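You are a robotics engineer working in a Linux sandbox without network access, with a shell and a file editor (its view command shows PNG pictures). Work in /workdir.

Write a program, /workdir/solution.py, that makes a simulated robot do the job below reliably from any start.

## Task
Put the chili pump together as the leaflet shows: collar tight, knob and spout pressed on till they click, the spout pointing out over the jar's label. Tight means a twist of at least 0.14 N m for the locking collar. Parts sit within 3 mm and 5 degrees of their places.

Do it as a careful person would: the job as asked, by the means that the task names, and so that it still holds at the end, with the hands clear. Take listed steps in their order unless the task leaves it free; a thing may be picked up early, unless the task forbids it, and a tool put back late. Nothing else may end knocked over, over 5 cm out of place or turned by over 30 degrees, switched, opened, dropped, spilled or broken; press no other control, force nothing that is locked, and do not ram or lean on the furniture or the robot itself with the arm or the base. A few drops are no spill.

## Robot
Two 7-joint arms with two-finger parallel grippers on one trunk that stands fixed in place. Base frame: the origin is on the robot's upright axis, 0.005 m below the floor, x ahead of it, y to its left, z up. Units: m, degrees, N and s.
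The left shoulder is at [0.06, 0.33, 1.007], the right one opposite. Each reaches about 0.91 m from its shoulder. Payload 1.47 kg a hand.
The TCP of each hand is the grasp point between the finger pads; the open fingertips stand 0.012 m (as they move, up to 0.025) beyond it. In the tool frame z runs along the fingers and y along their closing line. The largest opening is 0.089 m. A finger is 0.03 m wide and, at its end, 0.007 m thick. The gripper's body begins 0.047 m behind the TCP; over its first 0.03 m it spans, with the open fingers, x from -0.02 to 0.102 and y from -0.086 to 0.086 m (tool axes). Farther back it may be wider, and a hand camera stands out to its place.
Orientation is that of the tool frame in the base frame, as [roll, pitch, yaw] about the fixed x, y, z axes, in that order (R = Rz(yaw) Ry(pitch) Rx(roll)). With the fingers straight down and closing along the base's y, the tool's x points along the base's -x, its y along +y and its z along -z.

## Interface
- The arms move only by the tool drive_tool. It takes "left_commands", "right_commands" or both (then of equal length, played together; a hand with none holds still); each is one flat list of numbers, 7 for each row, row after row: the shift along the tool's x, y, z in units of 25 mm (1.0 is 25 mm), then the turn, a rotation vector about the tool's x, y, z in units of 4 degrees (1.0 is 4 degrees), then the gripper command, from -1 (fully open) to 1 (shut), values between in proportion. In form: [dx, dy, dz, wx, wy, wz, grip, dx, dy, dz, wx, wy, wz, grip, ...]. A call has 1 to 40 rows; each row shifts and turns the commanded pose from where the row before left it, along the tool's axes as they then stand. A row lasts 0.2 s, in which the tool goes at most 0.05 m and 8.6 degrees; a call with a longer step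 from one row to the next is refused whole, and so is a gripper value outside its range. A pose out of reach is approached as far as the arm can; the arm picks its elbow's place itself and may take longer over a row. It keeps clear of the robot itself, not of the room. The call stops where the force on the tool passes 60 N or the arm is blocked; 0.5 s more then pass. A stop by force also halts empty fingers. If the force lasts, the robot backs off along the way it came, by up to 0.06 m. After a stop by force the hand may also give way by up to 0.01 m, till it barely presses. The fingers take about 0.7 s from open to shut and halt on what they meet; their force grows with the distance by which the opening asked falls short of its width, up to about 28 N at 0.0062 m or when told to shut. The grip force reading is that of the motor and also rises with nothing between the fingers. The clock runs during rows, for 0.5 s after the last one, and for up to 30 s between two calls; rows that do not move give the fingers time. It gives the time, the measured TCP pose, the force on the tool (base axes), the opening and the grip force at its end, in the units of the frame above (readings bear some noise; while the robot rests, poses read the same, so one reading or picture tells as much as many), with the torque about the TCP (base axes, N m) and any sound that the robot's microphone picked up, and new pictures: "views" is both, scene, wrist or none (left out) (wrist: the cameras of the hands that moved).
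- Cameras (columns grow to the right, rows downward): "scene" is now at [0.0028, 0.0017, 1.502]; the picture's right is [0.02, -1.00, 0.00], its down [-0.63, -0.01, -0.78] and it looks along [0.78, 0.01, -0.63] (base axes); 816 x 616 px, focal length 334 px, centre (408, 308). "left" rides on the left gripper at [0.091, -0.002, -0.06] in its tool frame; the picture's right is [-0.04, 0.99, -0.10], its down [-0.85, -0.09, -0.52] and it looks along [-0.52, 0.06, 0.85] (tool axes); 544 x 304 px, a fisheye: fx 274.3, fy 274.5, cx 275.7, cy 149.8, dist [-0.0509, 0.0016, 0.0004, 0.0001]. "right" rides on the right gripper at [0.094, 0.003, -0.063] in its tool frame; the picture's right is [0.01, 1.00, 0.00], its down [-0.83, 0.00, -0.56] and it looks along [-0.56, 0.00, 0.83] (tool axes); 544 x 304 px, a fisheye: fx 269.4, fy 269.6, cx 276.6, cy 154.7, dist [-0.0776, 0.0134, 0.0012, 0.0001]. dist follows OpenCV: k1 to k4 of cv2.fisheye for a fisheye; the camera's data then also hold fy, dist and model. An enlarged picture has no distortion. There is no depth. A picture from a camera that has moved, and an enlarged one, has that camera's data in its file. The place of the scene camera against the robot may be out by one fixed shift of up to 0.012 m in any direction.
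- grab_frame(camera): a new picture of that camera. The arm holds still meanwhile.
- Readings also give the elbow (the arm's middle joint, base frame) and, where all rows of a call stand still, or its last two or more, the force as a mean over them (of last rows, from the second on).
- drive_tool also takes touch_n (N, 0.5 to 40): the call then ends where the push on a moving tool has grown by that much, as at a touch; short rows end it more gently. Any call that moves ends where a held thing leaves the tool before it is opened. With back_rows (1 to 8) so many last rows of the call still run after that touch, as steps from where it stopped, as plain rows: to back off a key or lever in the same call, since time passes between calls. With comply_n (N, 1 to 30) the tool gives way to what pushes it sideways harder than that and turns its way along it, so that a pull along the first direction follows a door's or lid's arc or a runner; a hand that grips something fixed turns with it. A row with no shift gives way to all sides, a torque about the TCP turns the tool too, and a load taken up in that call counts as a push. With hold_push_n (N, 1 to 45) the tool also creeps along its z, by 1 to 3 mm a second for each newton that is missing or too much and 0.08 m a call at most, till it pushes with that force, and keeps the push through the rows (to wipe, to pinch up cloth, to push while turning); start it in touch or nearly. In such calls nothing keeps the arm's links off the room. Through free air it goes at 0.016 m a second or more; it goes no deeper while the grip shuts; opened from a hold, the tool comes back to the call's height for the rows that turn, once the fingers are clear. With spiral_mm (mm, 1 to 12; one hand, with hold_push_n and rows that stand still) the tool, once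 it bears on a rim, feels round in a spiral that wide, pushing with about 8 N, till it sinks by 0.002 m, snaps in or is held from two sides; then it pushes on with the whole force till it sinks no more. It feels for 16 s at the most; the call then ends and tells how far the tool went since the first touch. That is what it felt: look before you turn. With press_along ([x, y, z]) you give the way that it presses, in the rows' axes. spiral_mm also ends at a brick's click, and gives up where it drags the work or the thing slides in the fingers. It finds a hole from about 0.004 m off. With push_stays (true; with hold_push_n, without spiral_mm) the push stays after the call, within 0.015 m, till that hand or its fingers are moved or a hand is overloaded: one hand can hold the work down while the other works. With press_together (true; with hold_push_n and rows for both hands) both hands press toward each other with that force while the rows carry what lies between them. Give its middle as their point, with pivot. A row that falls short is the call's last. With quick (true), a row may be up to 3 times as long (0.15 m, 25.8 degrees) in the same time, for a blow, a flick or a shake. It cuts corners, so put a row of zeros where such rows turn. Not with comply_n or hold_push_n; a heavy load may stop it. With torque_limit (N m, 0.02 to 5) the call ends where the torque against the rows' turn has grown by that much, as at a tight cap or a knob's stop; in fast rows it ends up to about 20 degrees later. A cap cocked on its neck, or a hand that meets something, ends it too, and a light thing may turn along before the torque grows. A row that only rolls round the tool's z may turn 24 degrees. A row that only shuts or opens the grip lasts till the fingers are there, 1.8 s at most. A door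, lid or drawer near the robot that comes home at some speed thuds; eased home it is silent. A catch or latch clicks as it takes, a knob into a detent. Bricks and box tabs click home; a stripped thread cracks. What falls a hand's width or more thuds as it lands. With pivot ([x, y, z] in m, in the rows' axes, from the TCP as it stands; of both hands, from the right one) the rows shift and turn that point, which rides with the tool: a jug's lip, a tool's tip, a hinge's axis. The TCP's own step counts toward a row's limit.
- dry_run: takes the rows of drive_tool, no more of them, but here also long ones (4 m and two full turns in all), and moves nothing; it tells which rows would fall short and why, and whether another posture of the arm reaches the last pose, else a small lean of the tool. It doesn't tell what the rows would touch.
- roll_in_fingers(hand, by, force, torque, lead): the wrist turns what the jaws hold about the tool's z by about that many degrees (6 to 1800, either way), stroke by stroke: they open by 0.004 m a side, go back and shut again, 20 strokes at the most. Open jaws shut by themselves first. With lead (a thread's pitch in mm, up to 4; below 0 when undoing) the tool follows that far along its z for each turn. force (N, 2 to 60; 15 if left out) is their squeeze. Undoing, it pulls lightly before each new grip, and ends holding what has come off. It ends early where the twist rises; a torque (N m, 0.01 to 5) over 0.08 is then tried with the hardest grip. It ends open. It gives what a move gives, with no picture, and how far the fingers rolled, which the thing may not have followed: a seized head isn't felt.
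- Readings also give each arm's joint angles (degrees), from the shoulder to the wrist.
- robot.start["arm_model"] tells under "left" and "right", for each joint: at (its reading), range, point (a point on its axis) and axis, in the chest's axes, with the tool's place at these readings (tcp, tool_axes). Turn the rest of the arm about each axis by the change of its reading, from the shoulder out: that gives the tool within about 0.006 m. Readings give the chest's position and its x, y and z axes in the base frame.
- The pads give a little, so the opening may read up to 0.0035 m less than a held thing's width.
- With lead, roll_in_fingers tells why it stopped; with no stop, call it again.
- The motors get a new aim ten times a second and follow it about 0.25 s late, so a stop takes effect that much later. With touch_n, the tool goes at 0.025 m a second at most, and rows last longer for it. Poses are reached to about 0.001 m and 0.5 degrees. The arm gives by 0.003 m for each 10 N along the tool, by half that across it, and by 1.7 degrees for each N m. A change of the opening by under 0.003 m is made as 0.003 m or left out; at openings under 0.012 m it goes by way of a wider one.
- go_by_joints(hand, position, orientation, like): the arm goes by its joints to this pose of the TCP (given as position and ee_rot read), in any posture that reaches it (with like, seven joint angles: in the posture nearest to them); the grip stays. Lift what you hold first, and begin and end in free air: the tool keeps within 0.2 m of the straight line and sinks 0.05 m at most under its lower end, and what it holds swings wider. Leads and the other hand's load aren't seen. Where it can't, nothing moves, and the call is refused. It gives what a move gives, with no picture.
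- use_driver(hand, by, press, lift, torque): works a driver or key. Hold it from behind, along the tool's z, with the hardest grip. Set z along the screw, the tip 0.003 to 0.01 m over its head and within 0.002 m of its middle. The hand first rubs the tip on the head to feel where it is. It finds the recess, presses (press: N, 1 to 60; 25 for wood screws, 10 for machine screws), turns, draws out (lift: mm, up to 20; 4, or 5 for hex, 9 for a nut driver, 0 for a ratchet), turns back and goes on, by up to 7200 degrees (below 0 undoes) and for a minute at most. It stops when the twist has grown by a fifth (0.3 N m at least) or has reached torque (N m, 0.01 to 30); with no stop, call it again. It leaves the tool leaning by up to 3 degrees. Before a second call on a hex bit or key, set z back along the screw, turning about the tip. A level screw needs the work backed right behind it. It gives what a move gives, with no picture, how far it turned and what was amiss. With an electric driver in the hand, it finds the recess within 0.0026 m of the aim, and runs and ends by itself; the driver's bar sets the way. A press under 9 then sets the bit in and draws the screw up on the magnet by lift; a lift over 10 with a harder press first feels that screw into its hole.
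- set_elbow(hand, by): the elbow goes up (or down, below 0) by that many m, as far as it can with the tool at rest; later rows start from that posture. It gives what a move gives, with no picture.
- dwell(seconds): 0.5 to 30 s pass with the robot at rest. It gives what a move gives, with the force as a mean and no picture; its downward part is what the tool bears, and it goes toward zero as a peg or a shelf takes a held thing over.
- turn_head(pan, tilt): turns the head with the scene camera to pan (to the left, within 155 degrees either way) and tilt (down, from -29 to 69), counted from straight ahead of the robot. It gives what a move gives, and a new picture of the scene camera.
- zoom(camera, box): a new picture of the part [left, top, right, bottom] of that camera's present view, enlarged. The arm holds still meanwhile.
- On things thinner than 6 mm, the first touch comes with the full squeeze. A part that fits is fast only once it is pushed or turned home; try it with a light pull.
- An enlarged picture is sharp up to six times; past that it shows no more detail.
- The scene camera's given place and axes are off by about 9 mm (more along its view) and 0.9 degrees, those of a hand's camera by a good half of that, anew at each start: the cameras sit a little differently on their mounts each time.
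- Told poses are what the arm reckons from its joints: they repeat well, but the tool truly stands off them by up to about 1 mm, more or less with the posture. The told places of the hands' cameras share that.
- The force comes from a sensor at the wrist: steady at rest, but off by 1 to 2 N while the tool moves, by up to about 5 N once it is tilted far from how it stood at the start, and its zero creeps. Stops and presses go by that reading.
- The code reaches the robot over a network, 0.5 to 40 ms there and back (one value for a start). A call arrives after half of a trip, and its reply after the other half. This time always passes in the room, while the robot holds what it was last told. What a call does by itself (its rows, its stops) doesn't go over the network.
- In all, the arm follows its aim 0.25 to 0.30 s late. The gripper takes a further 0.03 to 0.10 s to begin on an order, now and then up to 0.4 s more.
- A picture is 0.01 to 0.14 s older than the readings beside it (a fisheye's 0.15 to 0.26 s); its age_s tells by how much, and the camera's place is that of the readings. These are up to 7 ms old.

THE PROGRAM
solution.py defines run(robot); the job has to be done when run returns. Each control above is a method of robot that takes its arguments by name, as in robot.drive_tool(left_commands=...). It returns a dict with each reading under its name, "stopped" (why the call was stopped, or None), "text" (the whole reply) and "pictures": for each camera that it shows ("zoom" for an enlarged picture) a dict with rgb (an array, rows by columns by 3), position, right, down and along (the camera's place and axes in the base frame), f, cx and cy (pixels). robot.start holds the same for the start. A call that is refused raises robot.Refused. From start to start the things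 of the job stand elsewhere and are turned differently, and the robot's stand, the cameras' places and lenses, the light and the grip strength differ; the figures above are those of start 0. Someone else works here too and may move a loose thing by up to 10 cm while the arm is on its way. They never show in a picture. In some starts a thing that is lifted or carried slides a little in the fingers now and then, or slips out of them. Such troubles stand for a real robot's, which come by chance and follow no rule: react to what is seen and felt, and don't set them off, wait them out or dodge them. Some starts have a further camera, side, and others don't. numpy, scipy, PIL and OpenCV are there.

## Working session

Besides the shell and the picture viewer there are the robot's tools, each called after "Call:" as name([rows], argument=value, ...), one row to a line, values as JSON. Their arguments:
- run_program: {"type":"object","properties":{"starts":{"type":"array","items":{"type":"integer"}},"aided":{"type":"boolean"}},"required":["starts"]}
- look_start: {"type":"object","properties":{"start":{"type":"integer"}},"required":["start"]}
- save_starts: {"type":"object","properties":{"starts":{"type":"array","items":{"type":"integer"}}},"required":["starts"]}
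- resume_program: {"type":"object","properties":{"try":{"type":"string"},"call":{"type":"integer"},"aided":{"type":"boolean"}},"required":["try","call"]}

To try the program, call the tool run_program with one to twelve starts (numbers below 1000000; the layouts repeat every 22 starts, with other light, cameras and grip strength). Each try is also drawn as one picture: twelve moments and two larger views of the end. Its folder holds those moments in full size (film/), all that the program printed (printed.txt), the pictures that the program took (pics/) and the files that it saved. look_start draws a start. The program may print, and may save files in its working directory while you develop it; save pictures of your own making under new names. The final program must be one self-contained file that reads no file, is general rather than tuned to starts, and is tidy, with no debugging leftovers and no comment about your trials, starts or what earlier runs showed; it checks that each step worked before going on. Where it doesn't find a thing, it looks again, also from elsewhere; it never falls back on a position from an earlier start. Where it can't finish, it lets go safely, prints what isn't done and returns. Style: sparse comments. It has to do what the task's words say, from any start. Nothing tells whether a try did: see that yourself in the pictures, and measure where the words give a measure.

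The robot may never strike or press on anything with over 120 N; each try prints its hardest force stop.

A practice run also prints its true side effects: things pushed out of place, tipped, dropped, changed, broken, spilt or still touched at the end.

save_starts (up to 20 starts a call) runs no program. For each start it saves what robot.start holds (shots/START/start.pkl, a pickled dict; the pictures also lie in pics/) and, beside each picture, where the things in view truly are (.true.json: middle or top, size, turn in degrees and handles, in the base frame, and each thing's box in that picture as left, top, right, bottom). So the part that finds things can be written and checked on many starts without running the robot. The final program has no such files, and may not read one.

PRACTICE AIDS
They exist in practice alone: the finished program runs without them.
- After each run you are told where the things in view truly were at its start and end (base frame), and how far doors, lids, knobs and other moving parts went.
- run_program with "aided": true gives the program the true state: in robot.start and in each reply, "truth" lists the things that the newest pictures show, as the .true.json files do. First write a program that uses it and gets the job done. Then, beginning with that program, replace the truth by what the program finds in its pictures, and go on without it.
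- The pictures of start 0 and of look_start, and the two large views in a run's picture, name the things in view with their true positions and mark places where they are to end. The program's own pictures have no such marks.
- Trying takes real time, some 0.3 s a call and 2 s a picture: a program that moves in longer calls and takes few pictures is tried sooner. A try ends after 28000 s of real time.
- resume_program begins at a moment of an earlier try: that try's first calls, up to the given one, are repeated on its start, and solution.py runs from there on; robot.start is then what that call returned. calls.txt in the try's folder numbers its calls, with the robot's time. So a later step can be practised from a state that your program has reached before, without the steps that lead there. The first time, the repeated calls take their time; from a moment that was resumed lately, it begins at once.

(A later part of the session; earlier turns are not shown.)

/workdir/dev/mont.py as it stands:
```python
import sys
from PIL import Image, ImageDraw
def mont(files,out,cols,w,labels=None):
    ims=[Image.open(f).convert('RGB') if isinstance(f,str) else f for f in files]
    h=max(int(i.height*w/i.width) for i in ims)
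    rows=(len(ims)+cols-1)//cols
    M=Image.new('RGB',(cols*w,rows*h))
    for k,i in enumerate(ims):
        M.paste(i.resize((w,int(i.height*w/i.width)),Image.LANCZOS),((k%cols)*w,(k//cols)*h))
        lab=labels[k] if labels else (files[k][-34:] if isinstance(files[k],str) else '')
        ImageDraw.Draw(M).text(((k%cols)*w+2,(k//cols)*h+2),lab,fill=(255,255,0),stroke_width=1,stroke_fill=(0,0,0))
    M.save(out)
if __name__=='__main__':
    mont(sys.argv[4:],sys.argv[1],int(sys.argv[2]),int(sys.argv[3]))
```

View /workdir/view/a.png

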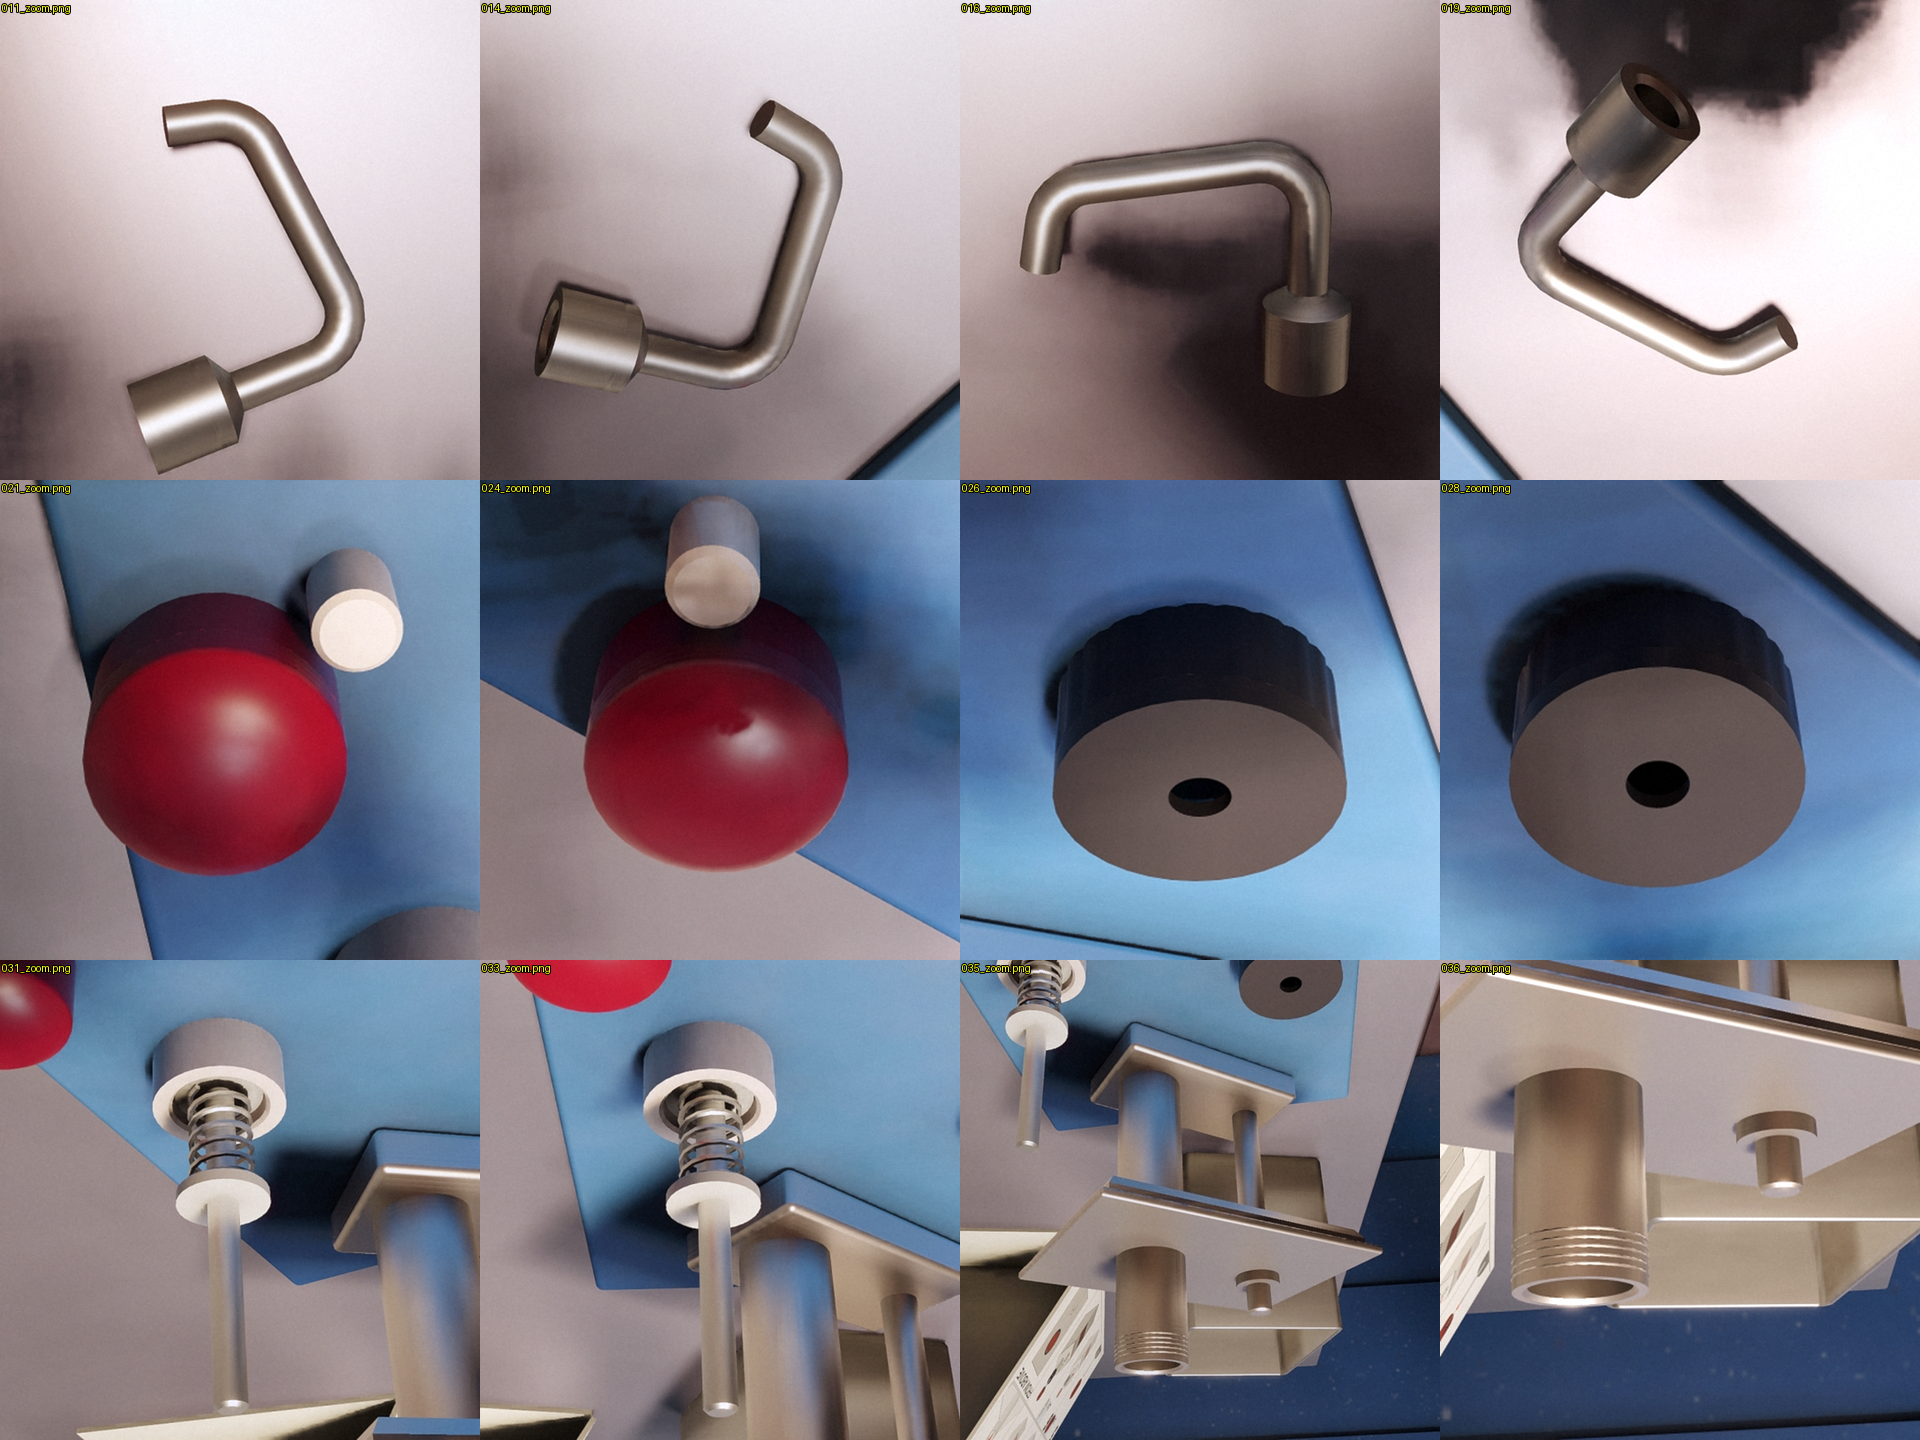

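View /workdir/view/b.png

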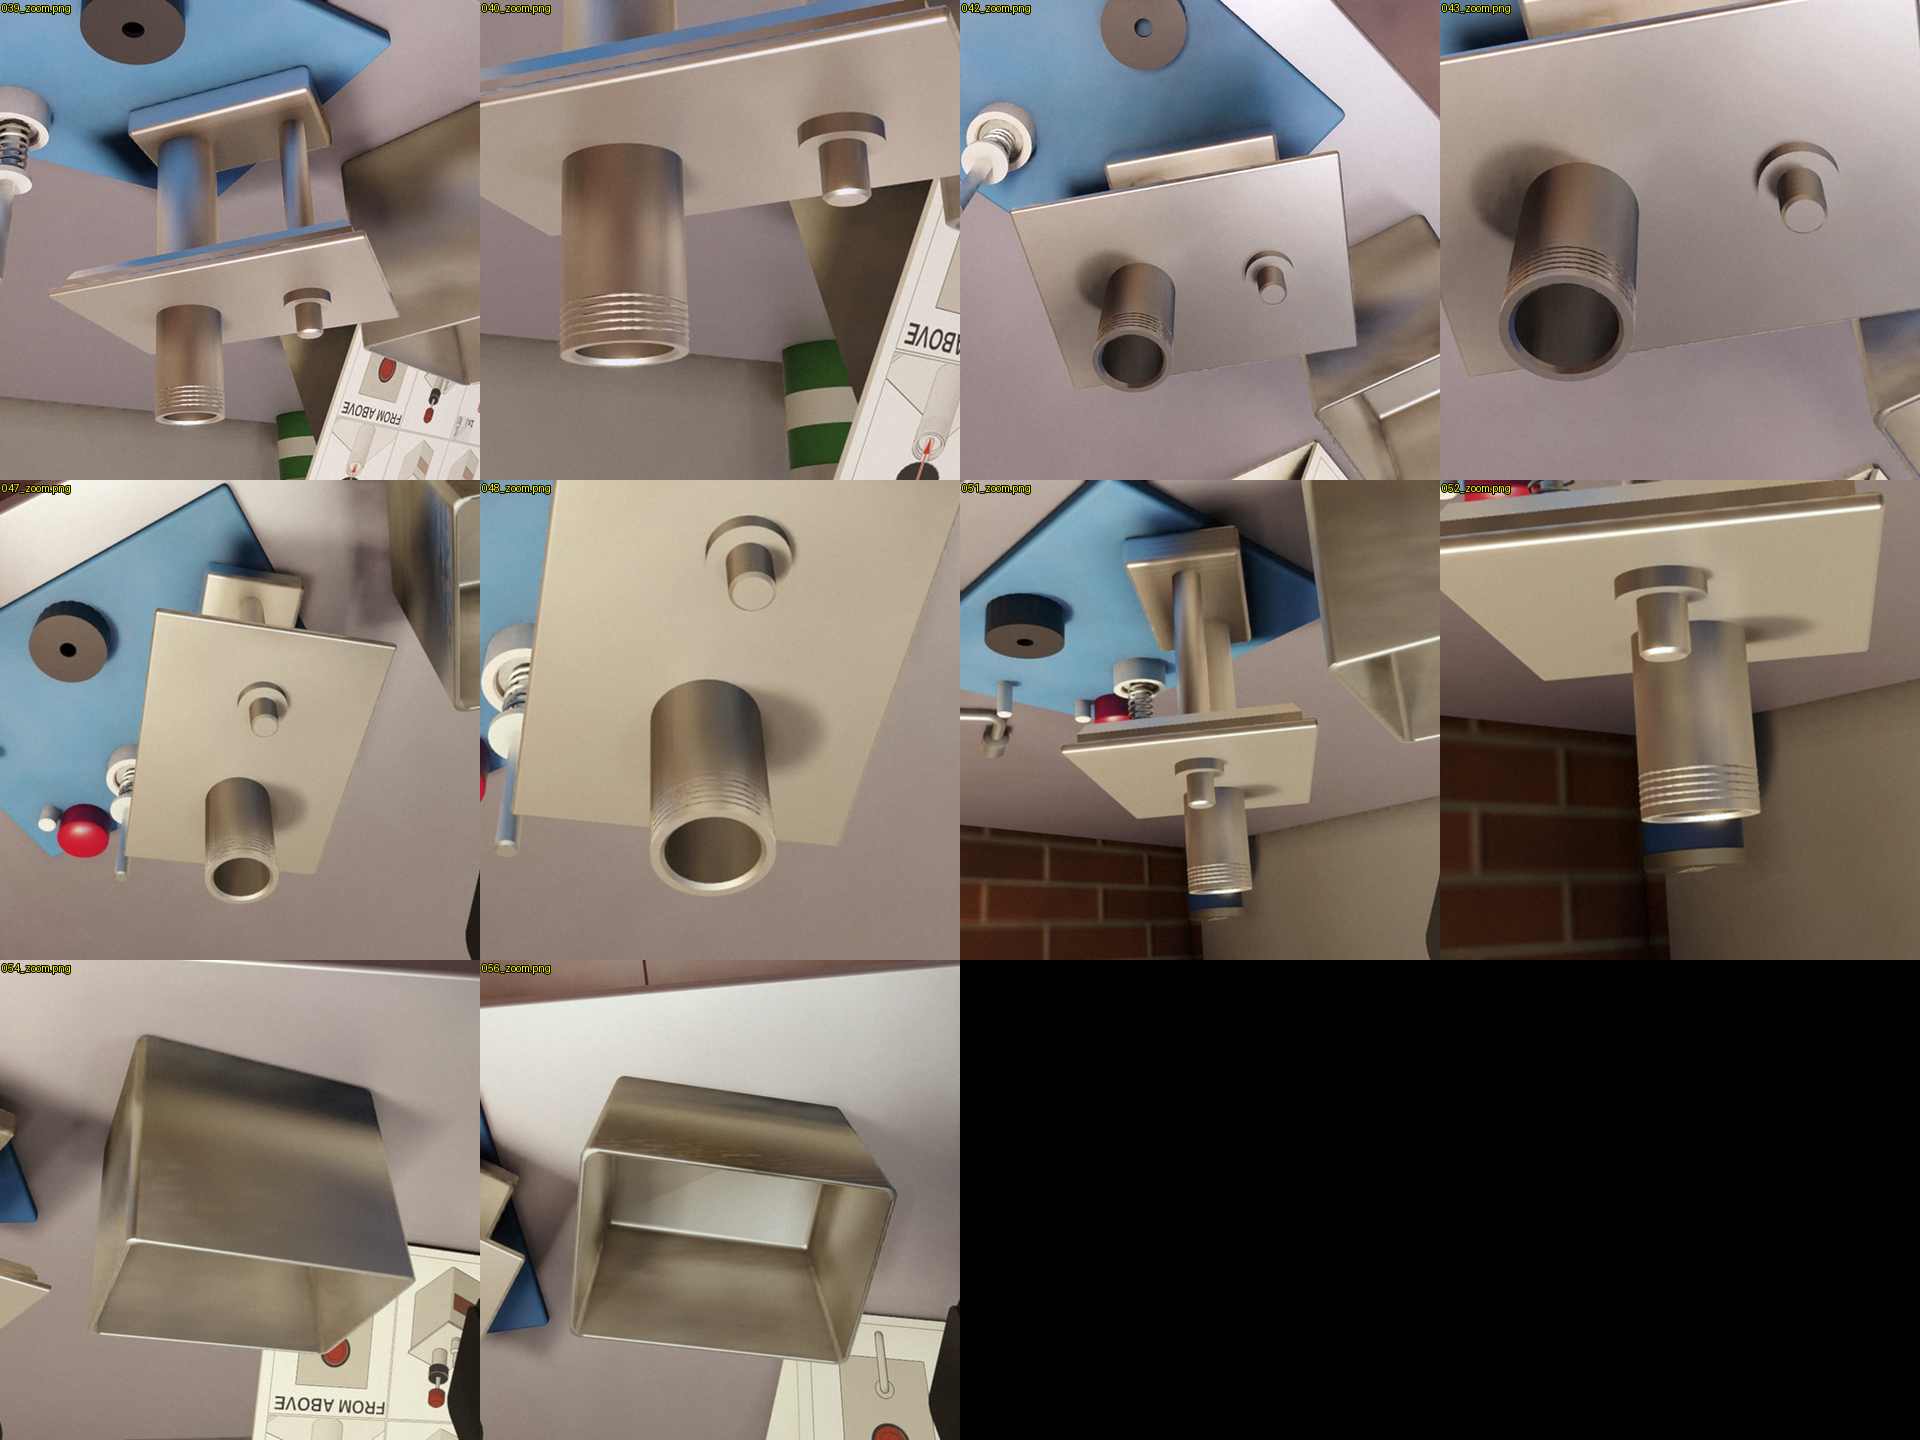

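View /workdir/view/c.png

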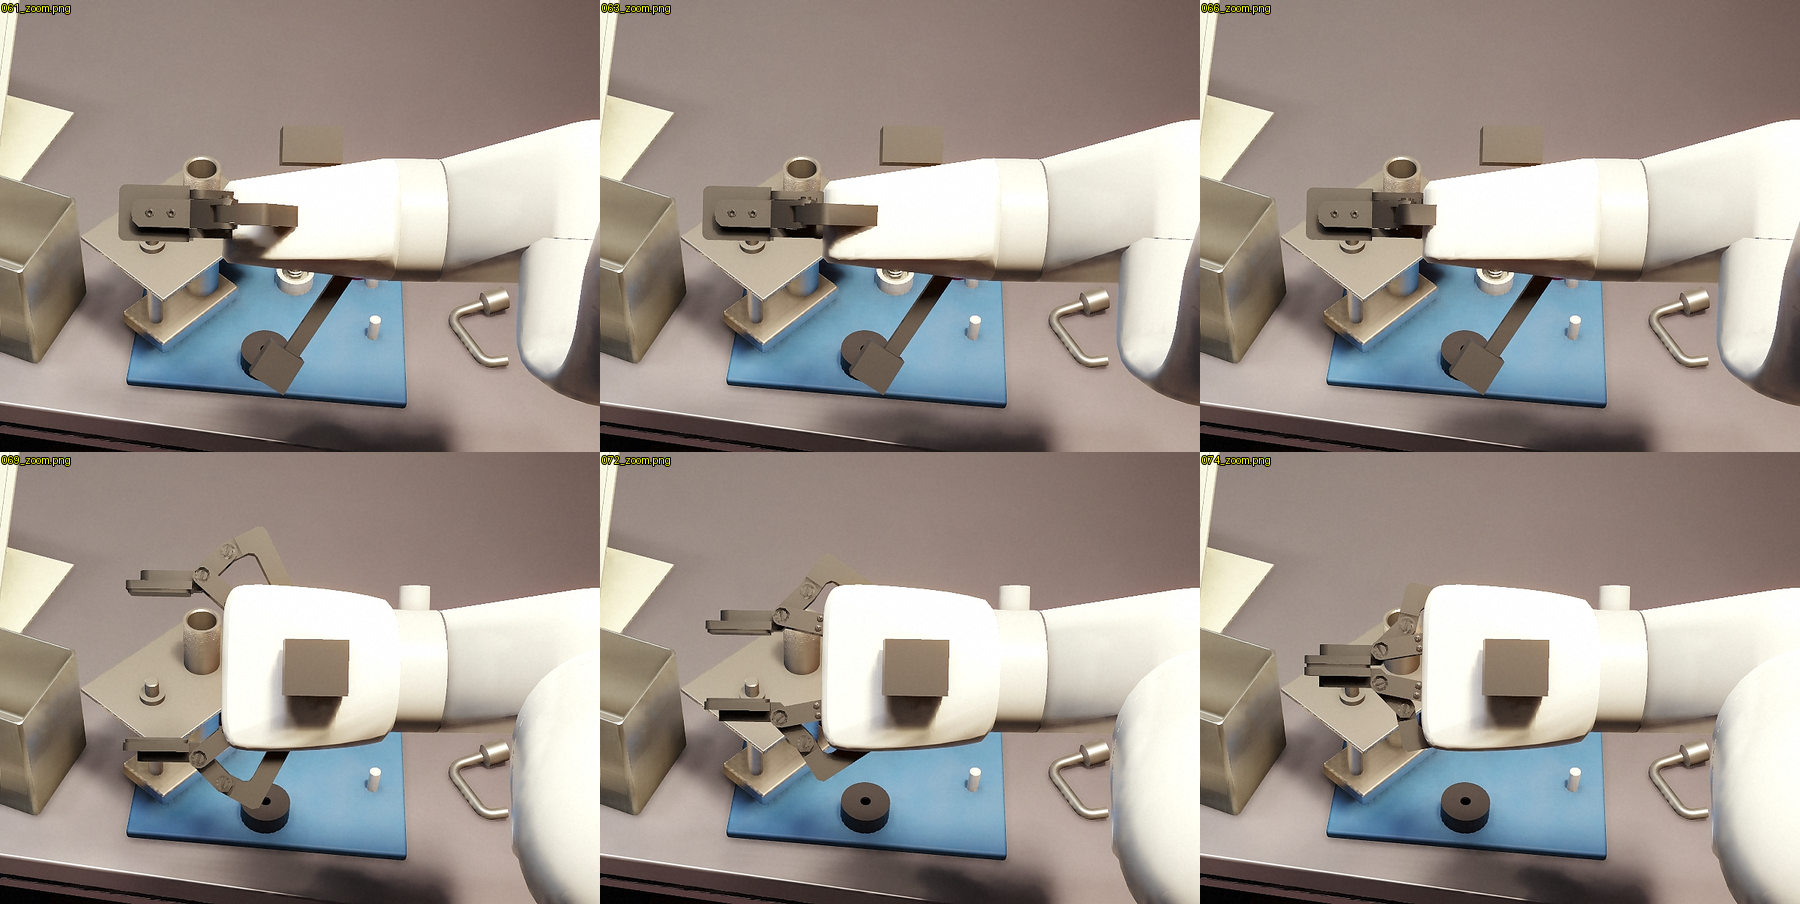

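```bash
cd /workdir; mkdir -p src; cat > src/a_geom.py <<'E'
"""Assembles the chili pump: body, plunger, collar, knob and spout, in the leaflet's order.

Parts are found by matching their outlines in the pictures, and every move is checked
against a model of the arms and of what was seen. Units: metres, degrees, newtons.
"""
import itertools

import cv2
import numpy as np
from scipy.spatial.transform import Rotation

UP = np.array([0.0, 0.0, 1.0])


# ---------------------------------------------------------------- poses

def pose(rot=None, at=(0, 0, 0)):
    T = np.eye(4)
    T[:3, 3] = at
    if rot is not None:
        T[:3, :3] = rot
    return T


def shift(x=0.0, y=0.0, z=0.0):
    return pose(at=(x, y, z))


def turn(axis, degrees):
    c, s = np.cos(np.radians(degrees)), np.sin(np.radians(degrees))
    i, j = {'x': (1, 2), 'y': (2, 0), 'z': (0, 1)}[axis]
    T = np.eye(4)
    T[i, i], T[i, j], T[j, i], T[j, j] = c, -s, s, c
    return T


def inv(T):
    return np.linalg.inv(T)


def apply(T, points):
    return np.asarray(points) @ T[:3, :3].T + T[:3, 3]


def norm(v):
    return np.sqrt(np.sum(np.square(v), axis=-1))


def unit(v):
    return np.asarray(v) / (norm(v)[..., None] + 1e-12)


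def wrap(degrees):
    return (degrees + 180) % 360 - 180


def heading(v):
    return np.degrees(np.arctan2(v[1], v[0]))


def angle(a, b):
    return np.degrees(np.arccos(np.clip(np.sum(unit(a) * unit(b), axis=-1), -1, 1)))


def rotation(vector):
    return Rotation.from_rotvec(vector).as_matrix()


def rotvec(R):
    return Rotation.from_matrix(R).as_rotvec()


def swing(a, b):
    """The shortest rotation vector that takes direction a to direction b."""
    return unit(np.cross(a, b)) * np.radians(angle(a, b))


def nudged(T, step):
    return pose(rotation(step[3:]) @ T[:3, :3], T[:3, 3] + step[:3])


def offset(T, origin):
    return np.r_[T[:3, 3] - origin[:3, 3], rotvec(T[:3, :3] @ origin[:3, :3].T)]


def levelled(T):
    return pose(rotation(swing(T[:3, 2], UP)) @ T[:3, :3], T[:3, 3])


# ---------------------------------------------------------------- shapes

class Shape:
    """Boxes and cylinders, with sample points of the edges that a camera can see on them."""

    def __init__(self, spacing):
        self.spacing = spacing
        self.frames = np.zeros((0, 4, 4))
        self.halves = np.zeros((0, 3))
        self.round = np.zeros(0, bool)
        self.edges = np.zeros((0, 7))  # point, direction, signed radius of a limb about it

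    def solid(self, T, half, is_round=False):
        self.frames = np.concatenate([self.frames, [inv(T)]])
        self.halves = np.vstack([self.halves, half])
        self.round = np.append(self.round, is_round)
        return self

    def line(self, a, b, radius=0.0):
        a, b = np.array(a, float), np.array(b, float)
        n = max(1, round(norm(b - a) / self.spacing))
        rows = [[*(a + (b - a) * (i + 0.5) / n), *unit(b - a), radius] for i in range(n)]
        self.edges = np.vstack([self.edges, rows])
        return self

    def ring(self, radius, z, x=0.0, y=0.0):
        turns = np.linspace(0, 2 * np.pi, max(12, round(2 * np.pi * radius / self.spacing)), endpoint=False)
        rows = [[x + radius * c, y + radius * s, z, -s, c, 0, 0] for c, s in zip(np.cos(turns), np.sin(turns))]
        self.edges = np.vstack([self.edges, rows])
        return self

    def rectangle(self, half_x, half_y, z, y=0.0, corner=0.003):
        for s in (-1, 1):
            self.line((s * half_x, y - half_y + corner, z), (s * half_x, y + half_y - corner, z))
            self.line((corner - half_x, y + s * half_y, z), (half_x - corner, y + s * half_y, z))
        return self

    def block(self, xs, ys, zs):
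        ends = np.array([xs, ys, zs], float)
        return self.solid(shift(*ends.mean(1)), np.ptp(ends, axis=1) / 2)

    def rod(self, a, b, radius, outline=True):
        a, b = np.array(a, float), np.array(b, float)
        self.solid(pose(rotation(swing(UP, b - a)), (a + b) / 2), [radius, radius, norm(b - a) / 2], True)
        return self.line(a, b, radius).line(a, b, -radius) if outline else self

    def drum(self, radius, low, high, x=0.0, y=0.0):
        return self.rod((x, y, low), (x, y, high), radius).ring(radius, low, x, y).ring(radius, high, x, y)

    def local(self, points):
        return points @ self.frames[:, :3, :3].transpose(0, 2, 1) + self.frames[:, None, :3, 3]

    def distance(self, points):
        """Signed distance of points, given in the shape's frame."""
        p = np.abs(self.local(points))
        p[self.round, :, 0] = np.hypot(p[self.round, :, 0], p[self.round, :, 1])
        p[self.round, :, 1] = -1
        p -= self.halves[:, None]
        return (norm(np.maximum(p, 0)) + np.minimum(p.max(-1), 0)).min(0)

    def hides(self, points, eye, grow):
        p = self.local(points)
        d = self.local(eye[None]) - p
        d[np.abs(d) < 1e-9] = 1e-9
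        half = np.maximum(self.halves + grow, 1e-4)[:, None]
        near, far = (-np.sign(d) * half - p) / d, (np.sign(d) * half - p) / d
        flat_p, flat_d = p[self.round, :, :2], d[self.round, :, :2]
        a, b = (flat_d ** 2).sum(-1), (flat_p * flat_d).sum(-1)
        root = np.sqrt(np.maximum(b * b - a * ((flat_p ** 2).sum(-1) - half[self.round, :, 0] ** 2), 0))
        near[self.round, :, :2] = ((-b - root) / a)[..., None]
        far[self.round, :, :2] = ((-b + root) / a)[..., None]
        return (np.minimum(far.min(-1), 1) > np.maximum(near.max(-1), 0)).any(0)

    def outline(self, eye):
        """Edge points as seen from the eye; those of round limbs move to the silhouette."""
        points, along, radius = self.edges[:, :3], self.edges[:, 3:6], self.edges[:, 6:]
        toward = eye - points
        toward -= along * (toward * along).sum(1, keepdims=True)
        sine = np.minimum(np.abs(radius) / (norm(toward)[:, None] + 1e-9), 1)
        toward = unit(toward)
        return points + np.abs(radius) * sine * toward + radius * np.sqrt(1 - sine ** 2) * np.cross(along, toward)

    def skin(self, spacing):
        """Points all over the surface."""
        found = []
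        for frame, half, is_round in zip(self.frames, self.halves, self.round):
            xs, ys, zs = (np.linspace(-h, h, int(np.ceil(2 * h / spacing)) + 1) for h in half)
            if is_round:
                turns = np.linspace(0, 2 * np.pi, max(6, int(2 * np.pi * half[0] / spacing)), endpoint=False)
                p = [(half[0] * np.cos(a), half[0] * np.sin(a), z) for a in turns for z in zs]
                p = np.array(p + [(0, 0, -half[2]), (0, 0, half[2])])
            else:
                p = np.array(list(itertools.product(xs, ys, zs)))
                p = p[(np.abs(p) > half - 1e-9).any(1)]
            found.append(apply(inv(frame), p))
        found = np.vstack(found)
        return found[self.distance(found) > -0.001]


class Thing:
    """A shape at a pose, with how far that pose may be off (x, y, z, then degrees about them)."""

    def __init__(self, name, shape, T, doubt=(0.01, 0.01, 0.01, 10, 10, 10)):
        self.name, self.shape, self.pose, self.doubt = name, shape, T, doubt

    @property
    def at(self):
        return self.pose[:3, 3]

    def point(self, local):
        return apply(self.pose, local)

    def distance(self, points):
        return self.shape.distance(apply(inv(self.pose), points))

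    def hides(self, points, eye, grow):
        back = inv(self.pose)
        return self.shape.hides(apply(back, points), apply(back, eye), grow)
E
cat > src/c_fit.py <<'E'


# ---------------------------------------------------------------- fitting shapes to pictures

class View:
    """A picture without distortion. Views from one stand share a camera, whose pose may be refined."""

    def __init__(self, picture, camera, screens=()):
        self.rgb = np.ascontiguousarray(picture['rgb'])
        self.f = picture['f']
        self.centre = np.array([picture['cx'], picture['cy']]) - 0.5
        self.size = np.array(self.rgb.shape[1::-1])
        self.camera = camera
        self.screens = list(screens)
        self.blurs = {}

    def blurred(self, sigma):
        if sigma not in self.blurs:
            self.blurs[sigma] = cv2.GaussianBlur(np.sqrt(self.rgb.astype(np.float32) + 10) * 22, (0, 0), sigma)
        return self.blurs[sigma]

    def project(self, points):
        p = (np.asarray(points) - self.camera.at) @ self.camera.pose[:3, :3]
        depth = np.maximum(p[..., 2], 1e-4)
        return p[..., :2] / depth[..., None] * self.f + self.centre, depth

    def rays(self, pixels):
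        flat = (np.asarray(pixels) - self.centre) / self.f
        return np.concatenate([flat, np.ones_like(flat[..., :1])], -1) @ self.camera.pose[:3, :3].T

    def on_level(self, pixels, z):
        rays = self.rays(pixels)
        return self.camera.at + rays * ((z - self.camera.at[2]) / np.minimum(rays[..., 2], -1e-3))[..., None]

    def holds(self, pixels, margin=3):
        return ((pixels > margin) & (pixels < self.size - 1 - margin)).all(-1)

    def sample(self, image, pixels):
        maps = np.asarray(pixels, np.float32).reshape(len(pixels), -1, 2)
        got = cv2.remap(image, maps, None, cv2.INTER_LINEAR, borderMode=cv2.BORDER_REPLICATE)
        return got.reshape(*pixels.shape[:-1], -1)

    def trace(self, thing, others=()):
        """The thing's visible edge points: their numbers, places, pixels, picture normals and depths."""
        eye = apply(inv(thing.pose), self.camera.at)
        local = thing.shape.outline(eye)
        points = thing.point(local)
        pixels, depth = self.project(points)
        along = self.project(points + 1e-4 * thing.shape.edges[:, 3:6] @ thing.pose[:3, :3].T)[0] - pixels
        keep = np.flatnonzero(self.holds(pixels) & (norm(along) > 0.25e-4 * self.f / depth))
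        keep = keep[~thing.shape.hides(local[keep], eye, -0.0003)]
        for other in [*others, *self.screens]:
            if other.name != thing.name and len(keep):
                keep = keep[~other.hides(points[keep], self.camera.at, -0.0002)]
        return keep, points[keep], pixels[keep], unit(along[keep])[:, ::-1] * [1, -1], depth[keep]

    def edges_near(self, pixels, normals, reach):
        """The four strongest edges that cross each normal within reach: offsets (pixels) and strengths."""
        step = 1 if reach < 16 else 2 if reach < 48 else 4
        ticks = np.arange(-int(reach / step) - 3, int(reach / step) + 4) * step
        along = normals[:, None, None, ::-1] * [1, -1] * (np.arange(-2, 3) * 1.5 * step)[:, None, None]
        grid = pixels[:, None, None] + along + normals[:, None, None] * ticks[:, None]
        strip = self.sample(self.blurred(0.7 * step), grid)
        across = norm(strip[:, :, 2:].mean(1) - strip[:, :, :-2].mean(1))
        askew = norm(strip[:, 3:, 1:-1].mean(1) - strip[:, :2, 1:-1].mean(1)) / 2.25
        left, mid, right = across[:, :-2], across[:, 1:-1], across[:, 2:]
        strength = mid ** 2 / (mid ** 2 + 8 ** 2) * (1 + mid / (mid + 60)) / 1.5
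        strength *= (mid > left) & (mid >= right) & (mid > 3)
        strength *= np.exp(-(askew[:, 1:-1] / (0.45 * mid + 0.5)) ** 2)
        place = ticks[2:-2] + step * 0.5 * (right - left) / np.maximum(2 * mid - left - right, 1e-6)
        best = np.argsort(-strength, axis=1)[:, :4]
        strength = np.take_along_axis(strength, best, 1)
        return np.take_along_axis(place, best, 1) * (strength > 0), strength

    def support(self, thing, others=()):
        """How many edge points of the thing should show, and how many of them do."""
        _, _, pixels, normals, depth = self.trace(thing, others)
        if not len(pixels):
            return np.zeros(2)
        tolerance = 0.8 + 0.0004 * self.f / np.median(depth)
        place, strength = self.edges_near(pixels, normals, tolerance + 2)
        return np.array([len(pixels), np.minimum((strength * (np.abs(place) < tolerance)).max(1) / 0.35, 1).sum()])


def agreement(thing, views, others=()):
    expected, met = sum(view.support(thing, others) for view in views)
    return met / (expected + 8)


def fit(things, views, reaches=(0.008, 0.004, 0.002, 0.001), others=()):
    """Moves things and cameras, as far as their doubts allow, till the outlines lie on the pictures' edges."""
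    free = list(things) + list({id(view.camera): view.camera for view in views}.values())
    column = {id(item): 6 * k for k, item in enumerate(free)}
    priors = [item.pose for item in free]
    stiffness = 1 / np.concatenate([np.r_[item.doubt[:3], np.radians(item.doubt[3:])] + 1e-7 for item in free]) ** 2
    for reach in reaches:
        rows = []
        for view, thing in itertools.product(views, things):
            _, points, pixels, normals, depth = view.trace(thing, [*things, *others])
            if len(points) < 6:
                continue
            scale = view.f / np.median(depth)
            place, strength = view.edges_near(pixels, normals, reach * scale + 1.5)
            slant = ((pixels - view.centre) * normals).sum(1) / view.f
            slope = np.c_[normals, -slant] @ view.camera.pose[:3, :3].T * (view.f / depth)[:, None]
            jacobian = np.zeros((len(points), 6 * len(free)))
            for item, sign in ((thing, 1), (view.camera, -1)):
                k = column[id(item)]
                jacobian[:, k:k + 6] = sign * np.c_[slope, np.cross(points - item.at, slope)]
            rows.append((jacobian, place, strength, np.full(len(points), scale)))
        if not rows:
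            return
        jacobian, place, strength, scale = (np.concatenate(part) for part in zip(*rows))
        drift = np.concatenate([offset(item.pose, prior) for item, prior in zip(free, priors)])
        step = np.zeros_like(drift)
        for share in (0.7, 0.7, 0.5, 0.5, 0.35, 0.35, 0.25, 0.25):
            width = (reach * scale + 1.5) * share
            likely = strength * np.exp(-0.5 * ((place - (jacobian @ step)[:, None]) / width[:, None]) ** 2)
            total = likely.sum(1)
            target = (likely * place).sum(1) / (total + 1e-9)
            weight = total / (total + 0.25) / (2 * width) ** 2
            step = np.linalg.solve(jacobian.T @ (jacobian * weight[:, None]) + np.diag(stiffness),
                                   jacobian.T @ (weight * target) - stiffness * drift)
        for k, item in enumerate(free):
            item.pose = nudged(item.pose, step[6 * k:6 * k + 6])
E
cat > dev/lib.py <<'E'
import glob,pickle,json,sys,os
for f in sorted(glob.glob('/workdir/src/*.py')): exec(compile(open(f).read(),f,'exec'))
from PIL import Image
sys.path.insert(0,'/workdir/dev')
from mont import mont
np.set_printoptions(precision=4,suppress=True,linewidth=170)
def campose(c):
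    U,_,V=np.linalg.svd(np.array([c['right'],c['down'],c['along']]).T); return pose(U@V,c['position'])
def loadlog(d):
    L=pickle.load(open(d+'/log.pkl','rb'))
    for c in L: c['rgb']=cv2.imdecode(c['rgb'],1)
    return L
def draw(view,things,others=(),k=1):
    im=cv2.resize(view.rgb,None,fx=k,fy=k,interpolation=cv2.INTER_CUBIC)
    for t in things:
        _,_,px,n,_=view.trace(t,[*things,*others])
        for p in px: cv2.circle(im,tuple(int(v) for v in np.round(((p+.5)*k-.5)*16)),16,(0,255,0),-1,cv2.LINE_AA,4)
    return Image.fromarray(im)
E
cat > dev/geo.py <<'E'
from lib import *
P=dict(
 s_r=11,s_h=19.5,s_t=5,s_z1=59,s_y2=-63,s_z2=53,s_y3=-66,s_z3=32,s_f1=11,s_f2=11,s_c=23.5,s_in=7.5,
 k_r=18,k_h=17,k_b=0.,c_r=22,c_in=4.5,c_b=21.7,
 p_r=3.75,p_wr=11,p_w0=40,p_w1=44,p_s=8.5,
 b_fx=25,b_fy=47,b_fc=0,b_fh=16,b_r=16,b_y=25,b_ny=-35,b_pr=6,b_lx=47,b_ly=67,b_l0=104,b_p0=110,b_p1=113,b_px=52,b_py=72,b_in=13,b_nr=10.5,b_n1=118,b_n2=131,b_n=5.5,b_lr=16,
 j_x=50,j_y=70,j_h=124.5,j_w=2,j_c=5,j_b=2)
def fillet(pts,rs,n=4):
    out=[pts[0]]
    for a,b,c,r in zip(pts,pts[1:],pts[2:],rs):
        u,v=unit(a-b),unit(c-b); h=np.radians(angle(u,v))/2; o=b+unit(u+v)*r/np.sin(h); s=b+u*r/np.tan(h)-o; e=b+v*r/np.tan(h)-o
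        out+=[o+rotation(swing(s,e)*i/n)@s for i in range(n+1)]
    return out+[pts[-1]]
def shapes(P):
    g=type('G',(),{k:v/1000 for k,v in P.items()})
    S={}
    s=S['spout']=Shape(.002).drum(g.s_r,0,g.s_h).ring(g.s_in,0)
    path=fillet(np.array([[0,0,g.s_c],[0,0,g.s_z1],[0,g.s_y2,g.s_z2],[0,g.s_y3,g.s_z3]]),[g.s_f1,g.s_f2])
    for a,b in zip(path,path[1:]): s.rod(a,b,g.s_t)
    e=Shape(.002).ring(g.s_t,0).edges; R=rotation(swing(UP,path[-2]-path[-1])); s.edges=np.vstack([s.edges,np.c_[e[:,:3]@R.T+path[-1],e[:,3:6]@R.T,e[:,6]]]); s.path=np.array(path)
    S['knob']=Shape(.002).drum(g.k_r,0,g.k_h).rod((0,0,g.k_h),(0,0,.021),.013,False)
    S['collar']=Shape(.002).rod((0,0,0),(0,0,.019),g.c_b).ring(g.c_b,0).ring(g.c_r,.019).ring(g.c_in,.019)
    S['plunger']=Shape(.002).rod((0,0,g.p_w1),(0,0,.099),g.p_r).ring(g.p_r-.0004,.0996).drum(g.p_wr,g.p_w0,g.p_w1).rod((0,0,0),(0,0,g.p_w0),g.p_s,False)
    s=S['body']=Shape(.003).block((-g.b_fx,g.b_fx),(g.b_fc-g.b_fy,g.b_fc+g.b_fy),(0,g.b_fh)).rectangle(g.b_fx,g.b_fy,0.0005,g.b_fc).rectangle(g.b_fx,g.b_fy,g.b_fh,g.b_fc)
    s.rod((0,g.b_y,g.b_fh),(0,g.b_y,g.b_l0),g.b_lr).rod((0,g.b_ny,g.b_fh),(0,g.b_ny,g.b_l0),g.b_pr)
    s.block((-g.b_lx,g.b_lx),(-g.b_ly,g.b_ly),(g.b_l0,g.b_p0)).rectangle(g.b_lx,g.b_ly,g.b_l0)
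    s.block((-g.b_px,g.b_px),(-g.b_py,g.b_py),(g.b_p0,g.b_p1)).rectangle(g.b_px,g.b_py,g.b_p0).rectangle(g.b_px,g.b_py,g.b_p1)
    s.drum(g.b_r,g.b_p1,.162,0,g.b_y).ring(g.b_in,.162,0,g.b_y).drum(g.b_nr,g.b_p1,g.b_n1,0,g.b_ny).drum(g.b_n,g.b_n1,g.b_n2,0,g.b_ny)
    s=S['jar']=Shape(.003).rectangle(g.j_x,g.j_y,g.j_h,corner=.006).rectangle(g.j_x-g.j_w,g.j_y-g.j_w,g.j_h,corner=.006).rectangle(g.j_x,g.j_y,.0005,corner=.006)
    for a in (-1,1):
        s.block((a*g.j_x,a*(g.j_x-g.j_w)),(-g.j_y+.002,g.j_y-.002),(0,g.j_h)).block((-g.j_x+.002,g.j_x-.002),(a*g.j_y,a*(g.j_y-g.j_w)),(0,g.j_h))
    return S
def bundle(things,views,mounts,keys,shapes,P,reaches,prior=1.5,vd=(.0005,)*3+(.08,)*3):
    """views have .tool (or None), .cam (name), .nom (nominal mount), .nz (nuisance)"""
    P0=dict(P)
    def setcam(v): v.camera.pose=nudged(v.tool,v.camera.nz)@nudged(v.nom,mounts[v.cam])
    cams=list({id(v.camera):v.camera for v in views}.values()); mk=list(mounts)
    o1=6*len(things); o2=o1+6*len(mk); o3=o2+6*len(cams); N=o3+len(keys)
    pri=[t.pose for t in things]
    rad=lambda d:np.r_[d[:3],np.radians(d[3:])]+1e-7
    st=1/np.concatenate([rad(t.doubt) for t in things]+[rad((.006,)*3+(.6,)*3)]*len(mk)+[rad(vd)]*len(cams)+[np.full(len(keys),prior)])**2
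    for reach in reaches:
        S=shapes(P); dS={}
        for k in keys:
            for e in (.01,-.01):
                s=shapes({**P,k:P[k]+e})
                if all(len(s[n].edges)==len(S[n].edges) for n in S): dS[k]=(s,e); break
        for t in things: t.shape=S[t.name]
        rows=[]
        for v in views:
            setcam(v)
            for ti,t in enumerate(things):
                if not v.sees(t): continue
                if getattr(t,'intool',False): t.pose=nudged(v.tool,v.camera.nz)@t.rel; pri[ti]=t.pose
                idx,pts,px,nr,dep=v.trace(t,[o for o in things if v.screen(o)])
                if len(pts)<6: continue
                sc=v.f/np.median(dep); place,stg=v.edges_near(px,nr,reach*sc+1.5)
                sl=np.c_[nr,-((px-v.centre)*nr).sum(1)/v.f]@v.camera.pose[:3,:3].T*(v.f/dep)[:,None]
                J=np.zeros((len(pts),N)); J[:,6*ti:6*ti+6]=np.c_[sl,np.cross(pts-t.at,sl)]
                k=o1+6*mk.index(v.cam); R=v.tool[:3,:3]; J[:,k:k+6]=-np.c_[sl@R,np.cross(pts-v.camera.at,sl)@R]
                if not getattr(t,'intool',False):
                    k=o2+6*cams.index(v.camera); J[:,k:k+6]=-np.c_[sl,np.cross(pts-v.tool[:3,3],sl)]
                eye=apply(inv(t.pose),v.camera.at)
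                for ki,k in enumerate(keys):
                    s,e=dS[k]; J[:,o3+ki]=((t.point(s[t.name].outline(eye)[idx])-pts)*sl).sum(1)/e
                rows.append((J,place,stg,np.full(len(pts),sc)))
        J,place,stg,sc=(np.concatenate(p) for p in zip(*rows))
        drift=np.concatenate([offset(t.pose,p) for t,p in zip(things,pri)]+[mounts[m] for m in mk]+[c.nz for c in cams]+[[P[k]-P0[k] for k in keys]])
        step=np.zeros(N)
        for share in (.7,.7,.5,.5,.35,.35,.25,.25):
            w=(reach*sc+1.5)*share; lk=stg*np.exp(-.5*((place-(J@step)[:,None])/w[:,None])**2); tot=lk.sum(1); tg=(lk*place).sum(1)/(tot+1e-9); W=tot/(tot+.25)/(2*w)**2
            H=J.T@(J*W[:,None])+np.diag(st); step=np.linalg.solve(H,J.T@(W*tg)-st*drift)
        for i,t in enumerate(things): t.pose=nudged(t.pose,step[6*i:6*i+6])
        for i,m in enumerate(mk): mounts[m]=mounts[m]+step[o1+6*i:o1+6*i+6]
        for i,c in enumerate(cams): c.nz=c.nz+step[o2+6*i:o2+6*i+6]
        for i,k in enumerate(keys): P[k]+=step[o3+i]
    for v in views: setcam(v)
    S=shapes(P)
    for t in things: t.shape=S[t.name]
    sd=np.sqrt(np.diag(np.linalg.inv(H)))
    print(' '.join(f'{k}={P[k]:.2f}({sd[o3+i]:.2f})' for i,k in enumerate(keys)))
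    for i,m in enumerate(mk): print(m,(mounts[m][:3]*1000).round(2),np.degrees(mounts[m][3:]).round(2),'sd',(sd[o1+6*i:o1+6*i+3]*1000).round(2),np.degrees(sd[o1+6*i+3:o1+6*i+6]).round(2))
def mkviews(L,suffix=''):
    views=[]; cams={}
    for c in L:
        if 'dist' in c: continue
        tool=campose(c) if c['cam']=='scene' else c['tools'][c['cam']]
        key=(c['cam'],tuple(np.round(tool[:3].ravel(),2)))
        if key not in cams: cams[key]=Thing('cam',None,campose(c)); cams[key].nz=np.zeros(6)
        v=View(c,cams[key]); v.cam=c['cam']+suffix; v.tag=c['tag']; v.tool=tool; v.nom=inv(tool)@campose(c); v.c=c; views.append(v)
    for cam in set(v.cam for v in views):
        vs=[v for v in views if v.cam==cam]; m=nudged(vs[0].nom,np.mean([offset(v.nom,vs[0].nom) for v in vs],0))
        for v in vs: v.nom=m; v.tool=campose(v.c)@inv(m)
    return views
if __name__=='__main__':
    views=[v for v in mkviews(loadlog('runs/007_start21')) if v.tag!='gripper']
    S=shapes(P); flat=(.002,.002,.001,.05,.05,3)
    sp=turn('z',115)@turn('y',90)@turn('z',-5); sp=pose(rotation(np.cross(sp[:3,2],-UP)*np.radians(9))@sp[:3,:3]); sp[:3,3]=np.array([.614,-.248,.75])-sp[:3,:3]@[0,-.03,.0315]
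    best=None
    for sgn in (1,-1):
      for yaw in range(0,360,15):
        T=turn('z',yaw)@turn('y',99*sgn); T[:3,3]=np.array([.614,-.248,.75])-T[:3,:3]@[0,-.03,.0315]; t=Thing('spout',S['spout'],T); v=views[0]; v.camera.doubt=(0,)*6
        fit([t],[v],(.02,.012,.008,.004,.002)); a=agreement(t,[v])
        if best is None or a>best[0]: best=(a,t.pose)
    sp=best[1]; sp[:3,3]=np.array([.614,-.248,.75])-sp[:3,:3]@[0,-.03,.0315]; print(best[0])
    things=[Thing('jar',S['jar'],shift(.64,.215,.741)@turn('z',158),flat),Thing('body',S['body'],shift(.632,.038,.751)@turn('z',-133),flat),Thing('plunger',S['plunger'],shift(.67,-.069,.751),flat),Thing('collar',S['collar'],shift(.57,-.038,.751),flat),Thing('knob',S['knob'],shift(.692,-.13,.751),flat),Thing('spout',S['spout'],sp,(.003,)*3+(5,)*3)]
    for v in views: v.sees=lambda t,v=v:t.name==v.tag or (t.name,v.tag)==('body','barrel'); v.screen=lambda t:True
    mounts={k:np.zeros(6) for k in ('scene','left','right')}
    bundle(things,views,mounts,[],shapes,P,(.02,.015,.01,.008,.006,.004))
    bundle(things,views,mounts,list(P),shapes,P,(.004,.003,.003,.002,.002,.001,.001,.0006,.0006))
    for t in things: print(t.name,t.at,Rotation.from_matrix(t.pose[:3,:3]).as_euler('xyz',degrees=True),[round(agreement(t,[v],things),2) for v in views if v.sees(t)])
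    print(np.array([v.camera.nz for v in views]).std(0)*[1000,1000,1000,57,57,57]); print((things[-1].shape.path*1000).round(1)[:,1:].tolist())
    ims=[draw(v,[t for t in things if v.sees(t)],things) for v in views]
    mont([ims[i] for i in (6,7,10,12,14,16,17,20,24,25,27,4)],'view/a.png',4,480)
E
time python3 dev/geo.py
```

```text
0.7412728927842337

scene [0.95 7.17 1.18] [-0.05  0.48  0.13] sd [2.34 2.25 1.24] [0.15 0.16 0.12]
left [ 8.15 -1.45 -5.08] [-0.11 -0.09  0.03] sd [0.68 1.22 0.73] [0.15 0.11 0.19]
right [6.27 2.13 1.38] [-0.42 -0.03  0.42] sd [0.48 0.76 0.59] [0.14 0.11 0.17]
s_r=10.87(0.05) s_h=20.19(0.10) s_t=4.89(0.03) s_z1=58.31(0.18) s_y2=-62.29(0.27) s_z2=50.22(0.21) s_y3=-65.99(0.18) s_z3=30.05(0.20) s_f1=11.60(0.25) s_f2=11.77(0.53) s_c=23.50(1.50) s_in=7.76(0.16) k_r=17.91(0.06) k_h=17.69(0.22) k_b=0.00(1.50) c_r=22.00(0.06) c_in=4.67(0.09) c_b=21.98(0.07) p_r=3.98(0.05) p_wr=12.07(0.07) p_w0=42.19(0.23) p_w1=45.31(0.21) p_s=8.50(1.50) b_fx=27.68(0.07) b_fy=49.63(0.10) b_fc=-1.88(0.10) b_fh=14.27(0.12) b_r=16.12(0.04) b_y=25.19(0.06) b_ny=-35.11(0.07) b_pr=7.05(0.06) b_lx=45.37(0.25) b_ly=69.62(0.15) b_l0=104.62(0.12) b_p0=111.68(0.06) b_p1=111.69(0.05) b_px=51.57(0.05) b_py=71.66(0.07) b_in=12.54(0.06) b_nr=11.00(0.07) b_n1=117.07(0.09) b_n2=130.35(0.10) b_n=6.01(0.05) b_lr=16.19(0.08) j_x=48.76(0.10) j_y=68.85(0.14) j_h=123.56(0.93) j_w=0.01(0.06) j_c=5.00(1.50) j_b=2.00(1.50)
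scene [-4.84 -0.54 -1.34] [-0.53  0.74 -0.18] sd [1.37 1.23 0.93] [0.1  0.11 0.1 ]
left [ 7.23  0.23 -6.34] [-0.04  0.38 -0.01] sd [0.51 0.64 0.57] [0.07 0.07 0.09]
right [4.86 1.85 1.03] [-0.52  0.19  0.34] sd [0.33 0.41 0.43] [0.07 0.06 0.09]
jar [0.639  0.217  0.7402] [  0.0311  -0.0419 158.3023] [np.float64(0.97), np.float64(0.95), np.float64(0.97)]
body [0.6328 0.0393 0.7492] [  -0.0115   -0.0593 -133.1089] [np.float64(0.93), np.float64(0.89), np.float64(0.86), np.float64(0.91), np.float64(0.68), np.float64(0.92), np.float64(0.93), np.float64(0.91), np.float64(0.89), np.float64(0.9), np.float64(0.87)]
plunger [ 0.67   -0.0686  0.7506] [ 0.0074 -0.0029 -0.0007] [np.float64(0.79), np.float64(0.85), np.float64(0.89)]
collar [ 0.569  -0.0379  0.7501] [-0.0008 -0.0021  0.0001] [np.float64(0.95), np.float64(0.93), np.float64(0.93)]
knob [ 0.6914 -0.1306  0.75  ] [-0.0018 -0.0024  0.0002] [np.float64(0.78), np.float64(0.9), np.float64(0.86)]
spout [ 0.6508 -0.2703  0.755 ] [171.1899 -80.8148 115.5226] [np.float64(0.87), np.float64(0.94), np.float64(0.89), np.float64(0.86), np.float64(0.92)]
[0.6776 0.609  0.4637 0.0542 0.0658 0.0331]
[[0.0, 23.5], [0.0, 45.1], [-1.0, 49.9], [-3.9, 53.8], [-8.2, 56.2], [-13.1, 56.6], [-53.8, 51.3], [-57.3, 50.3], [-60.4, 48.2], [-62.6, 45.3], [-63.8, 41.8], [-66.0, 30.1]]
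real	0m15.827s
user	0m18.152s
sys	0m0.479s
```

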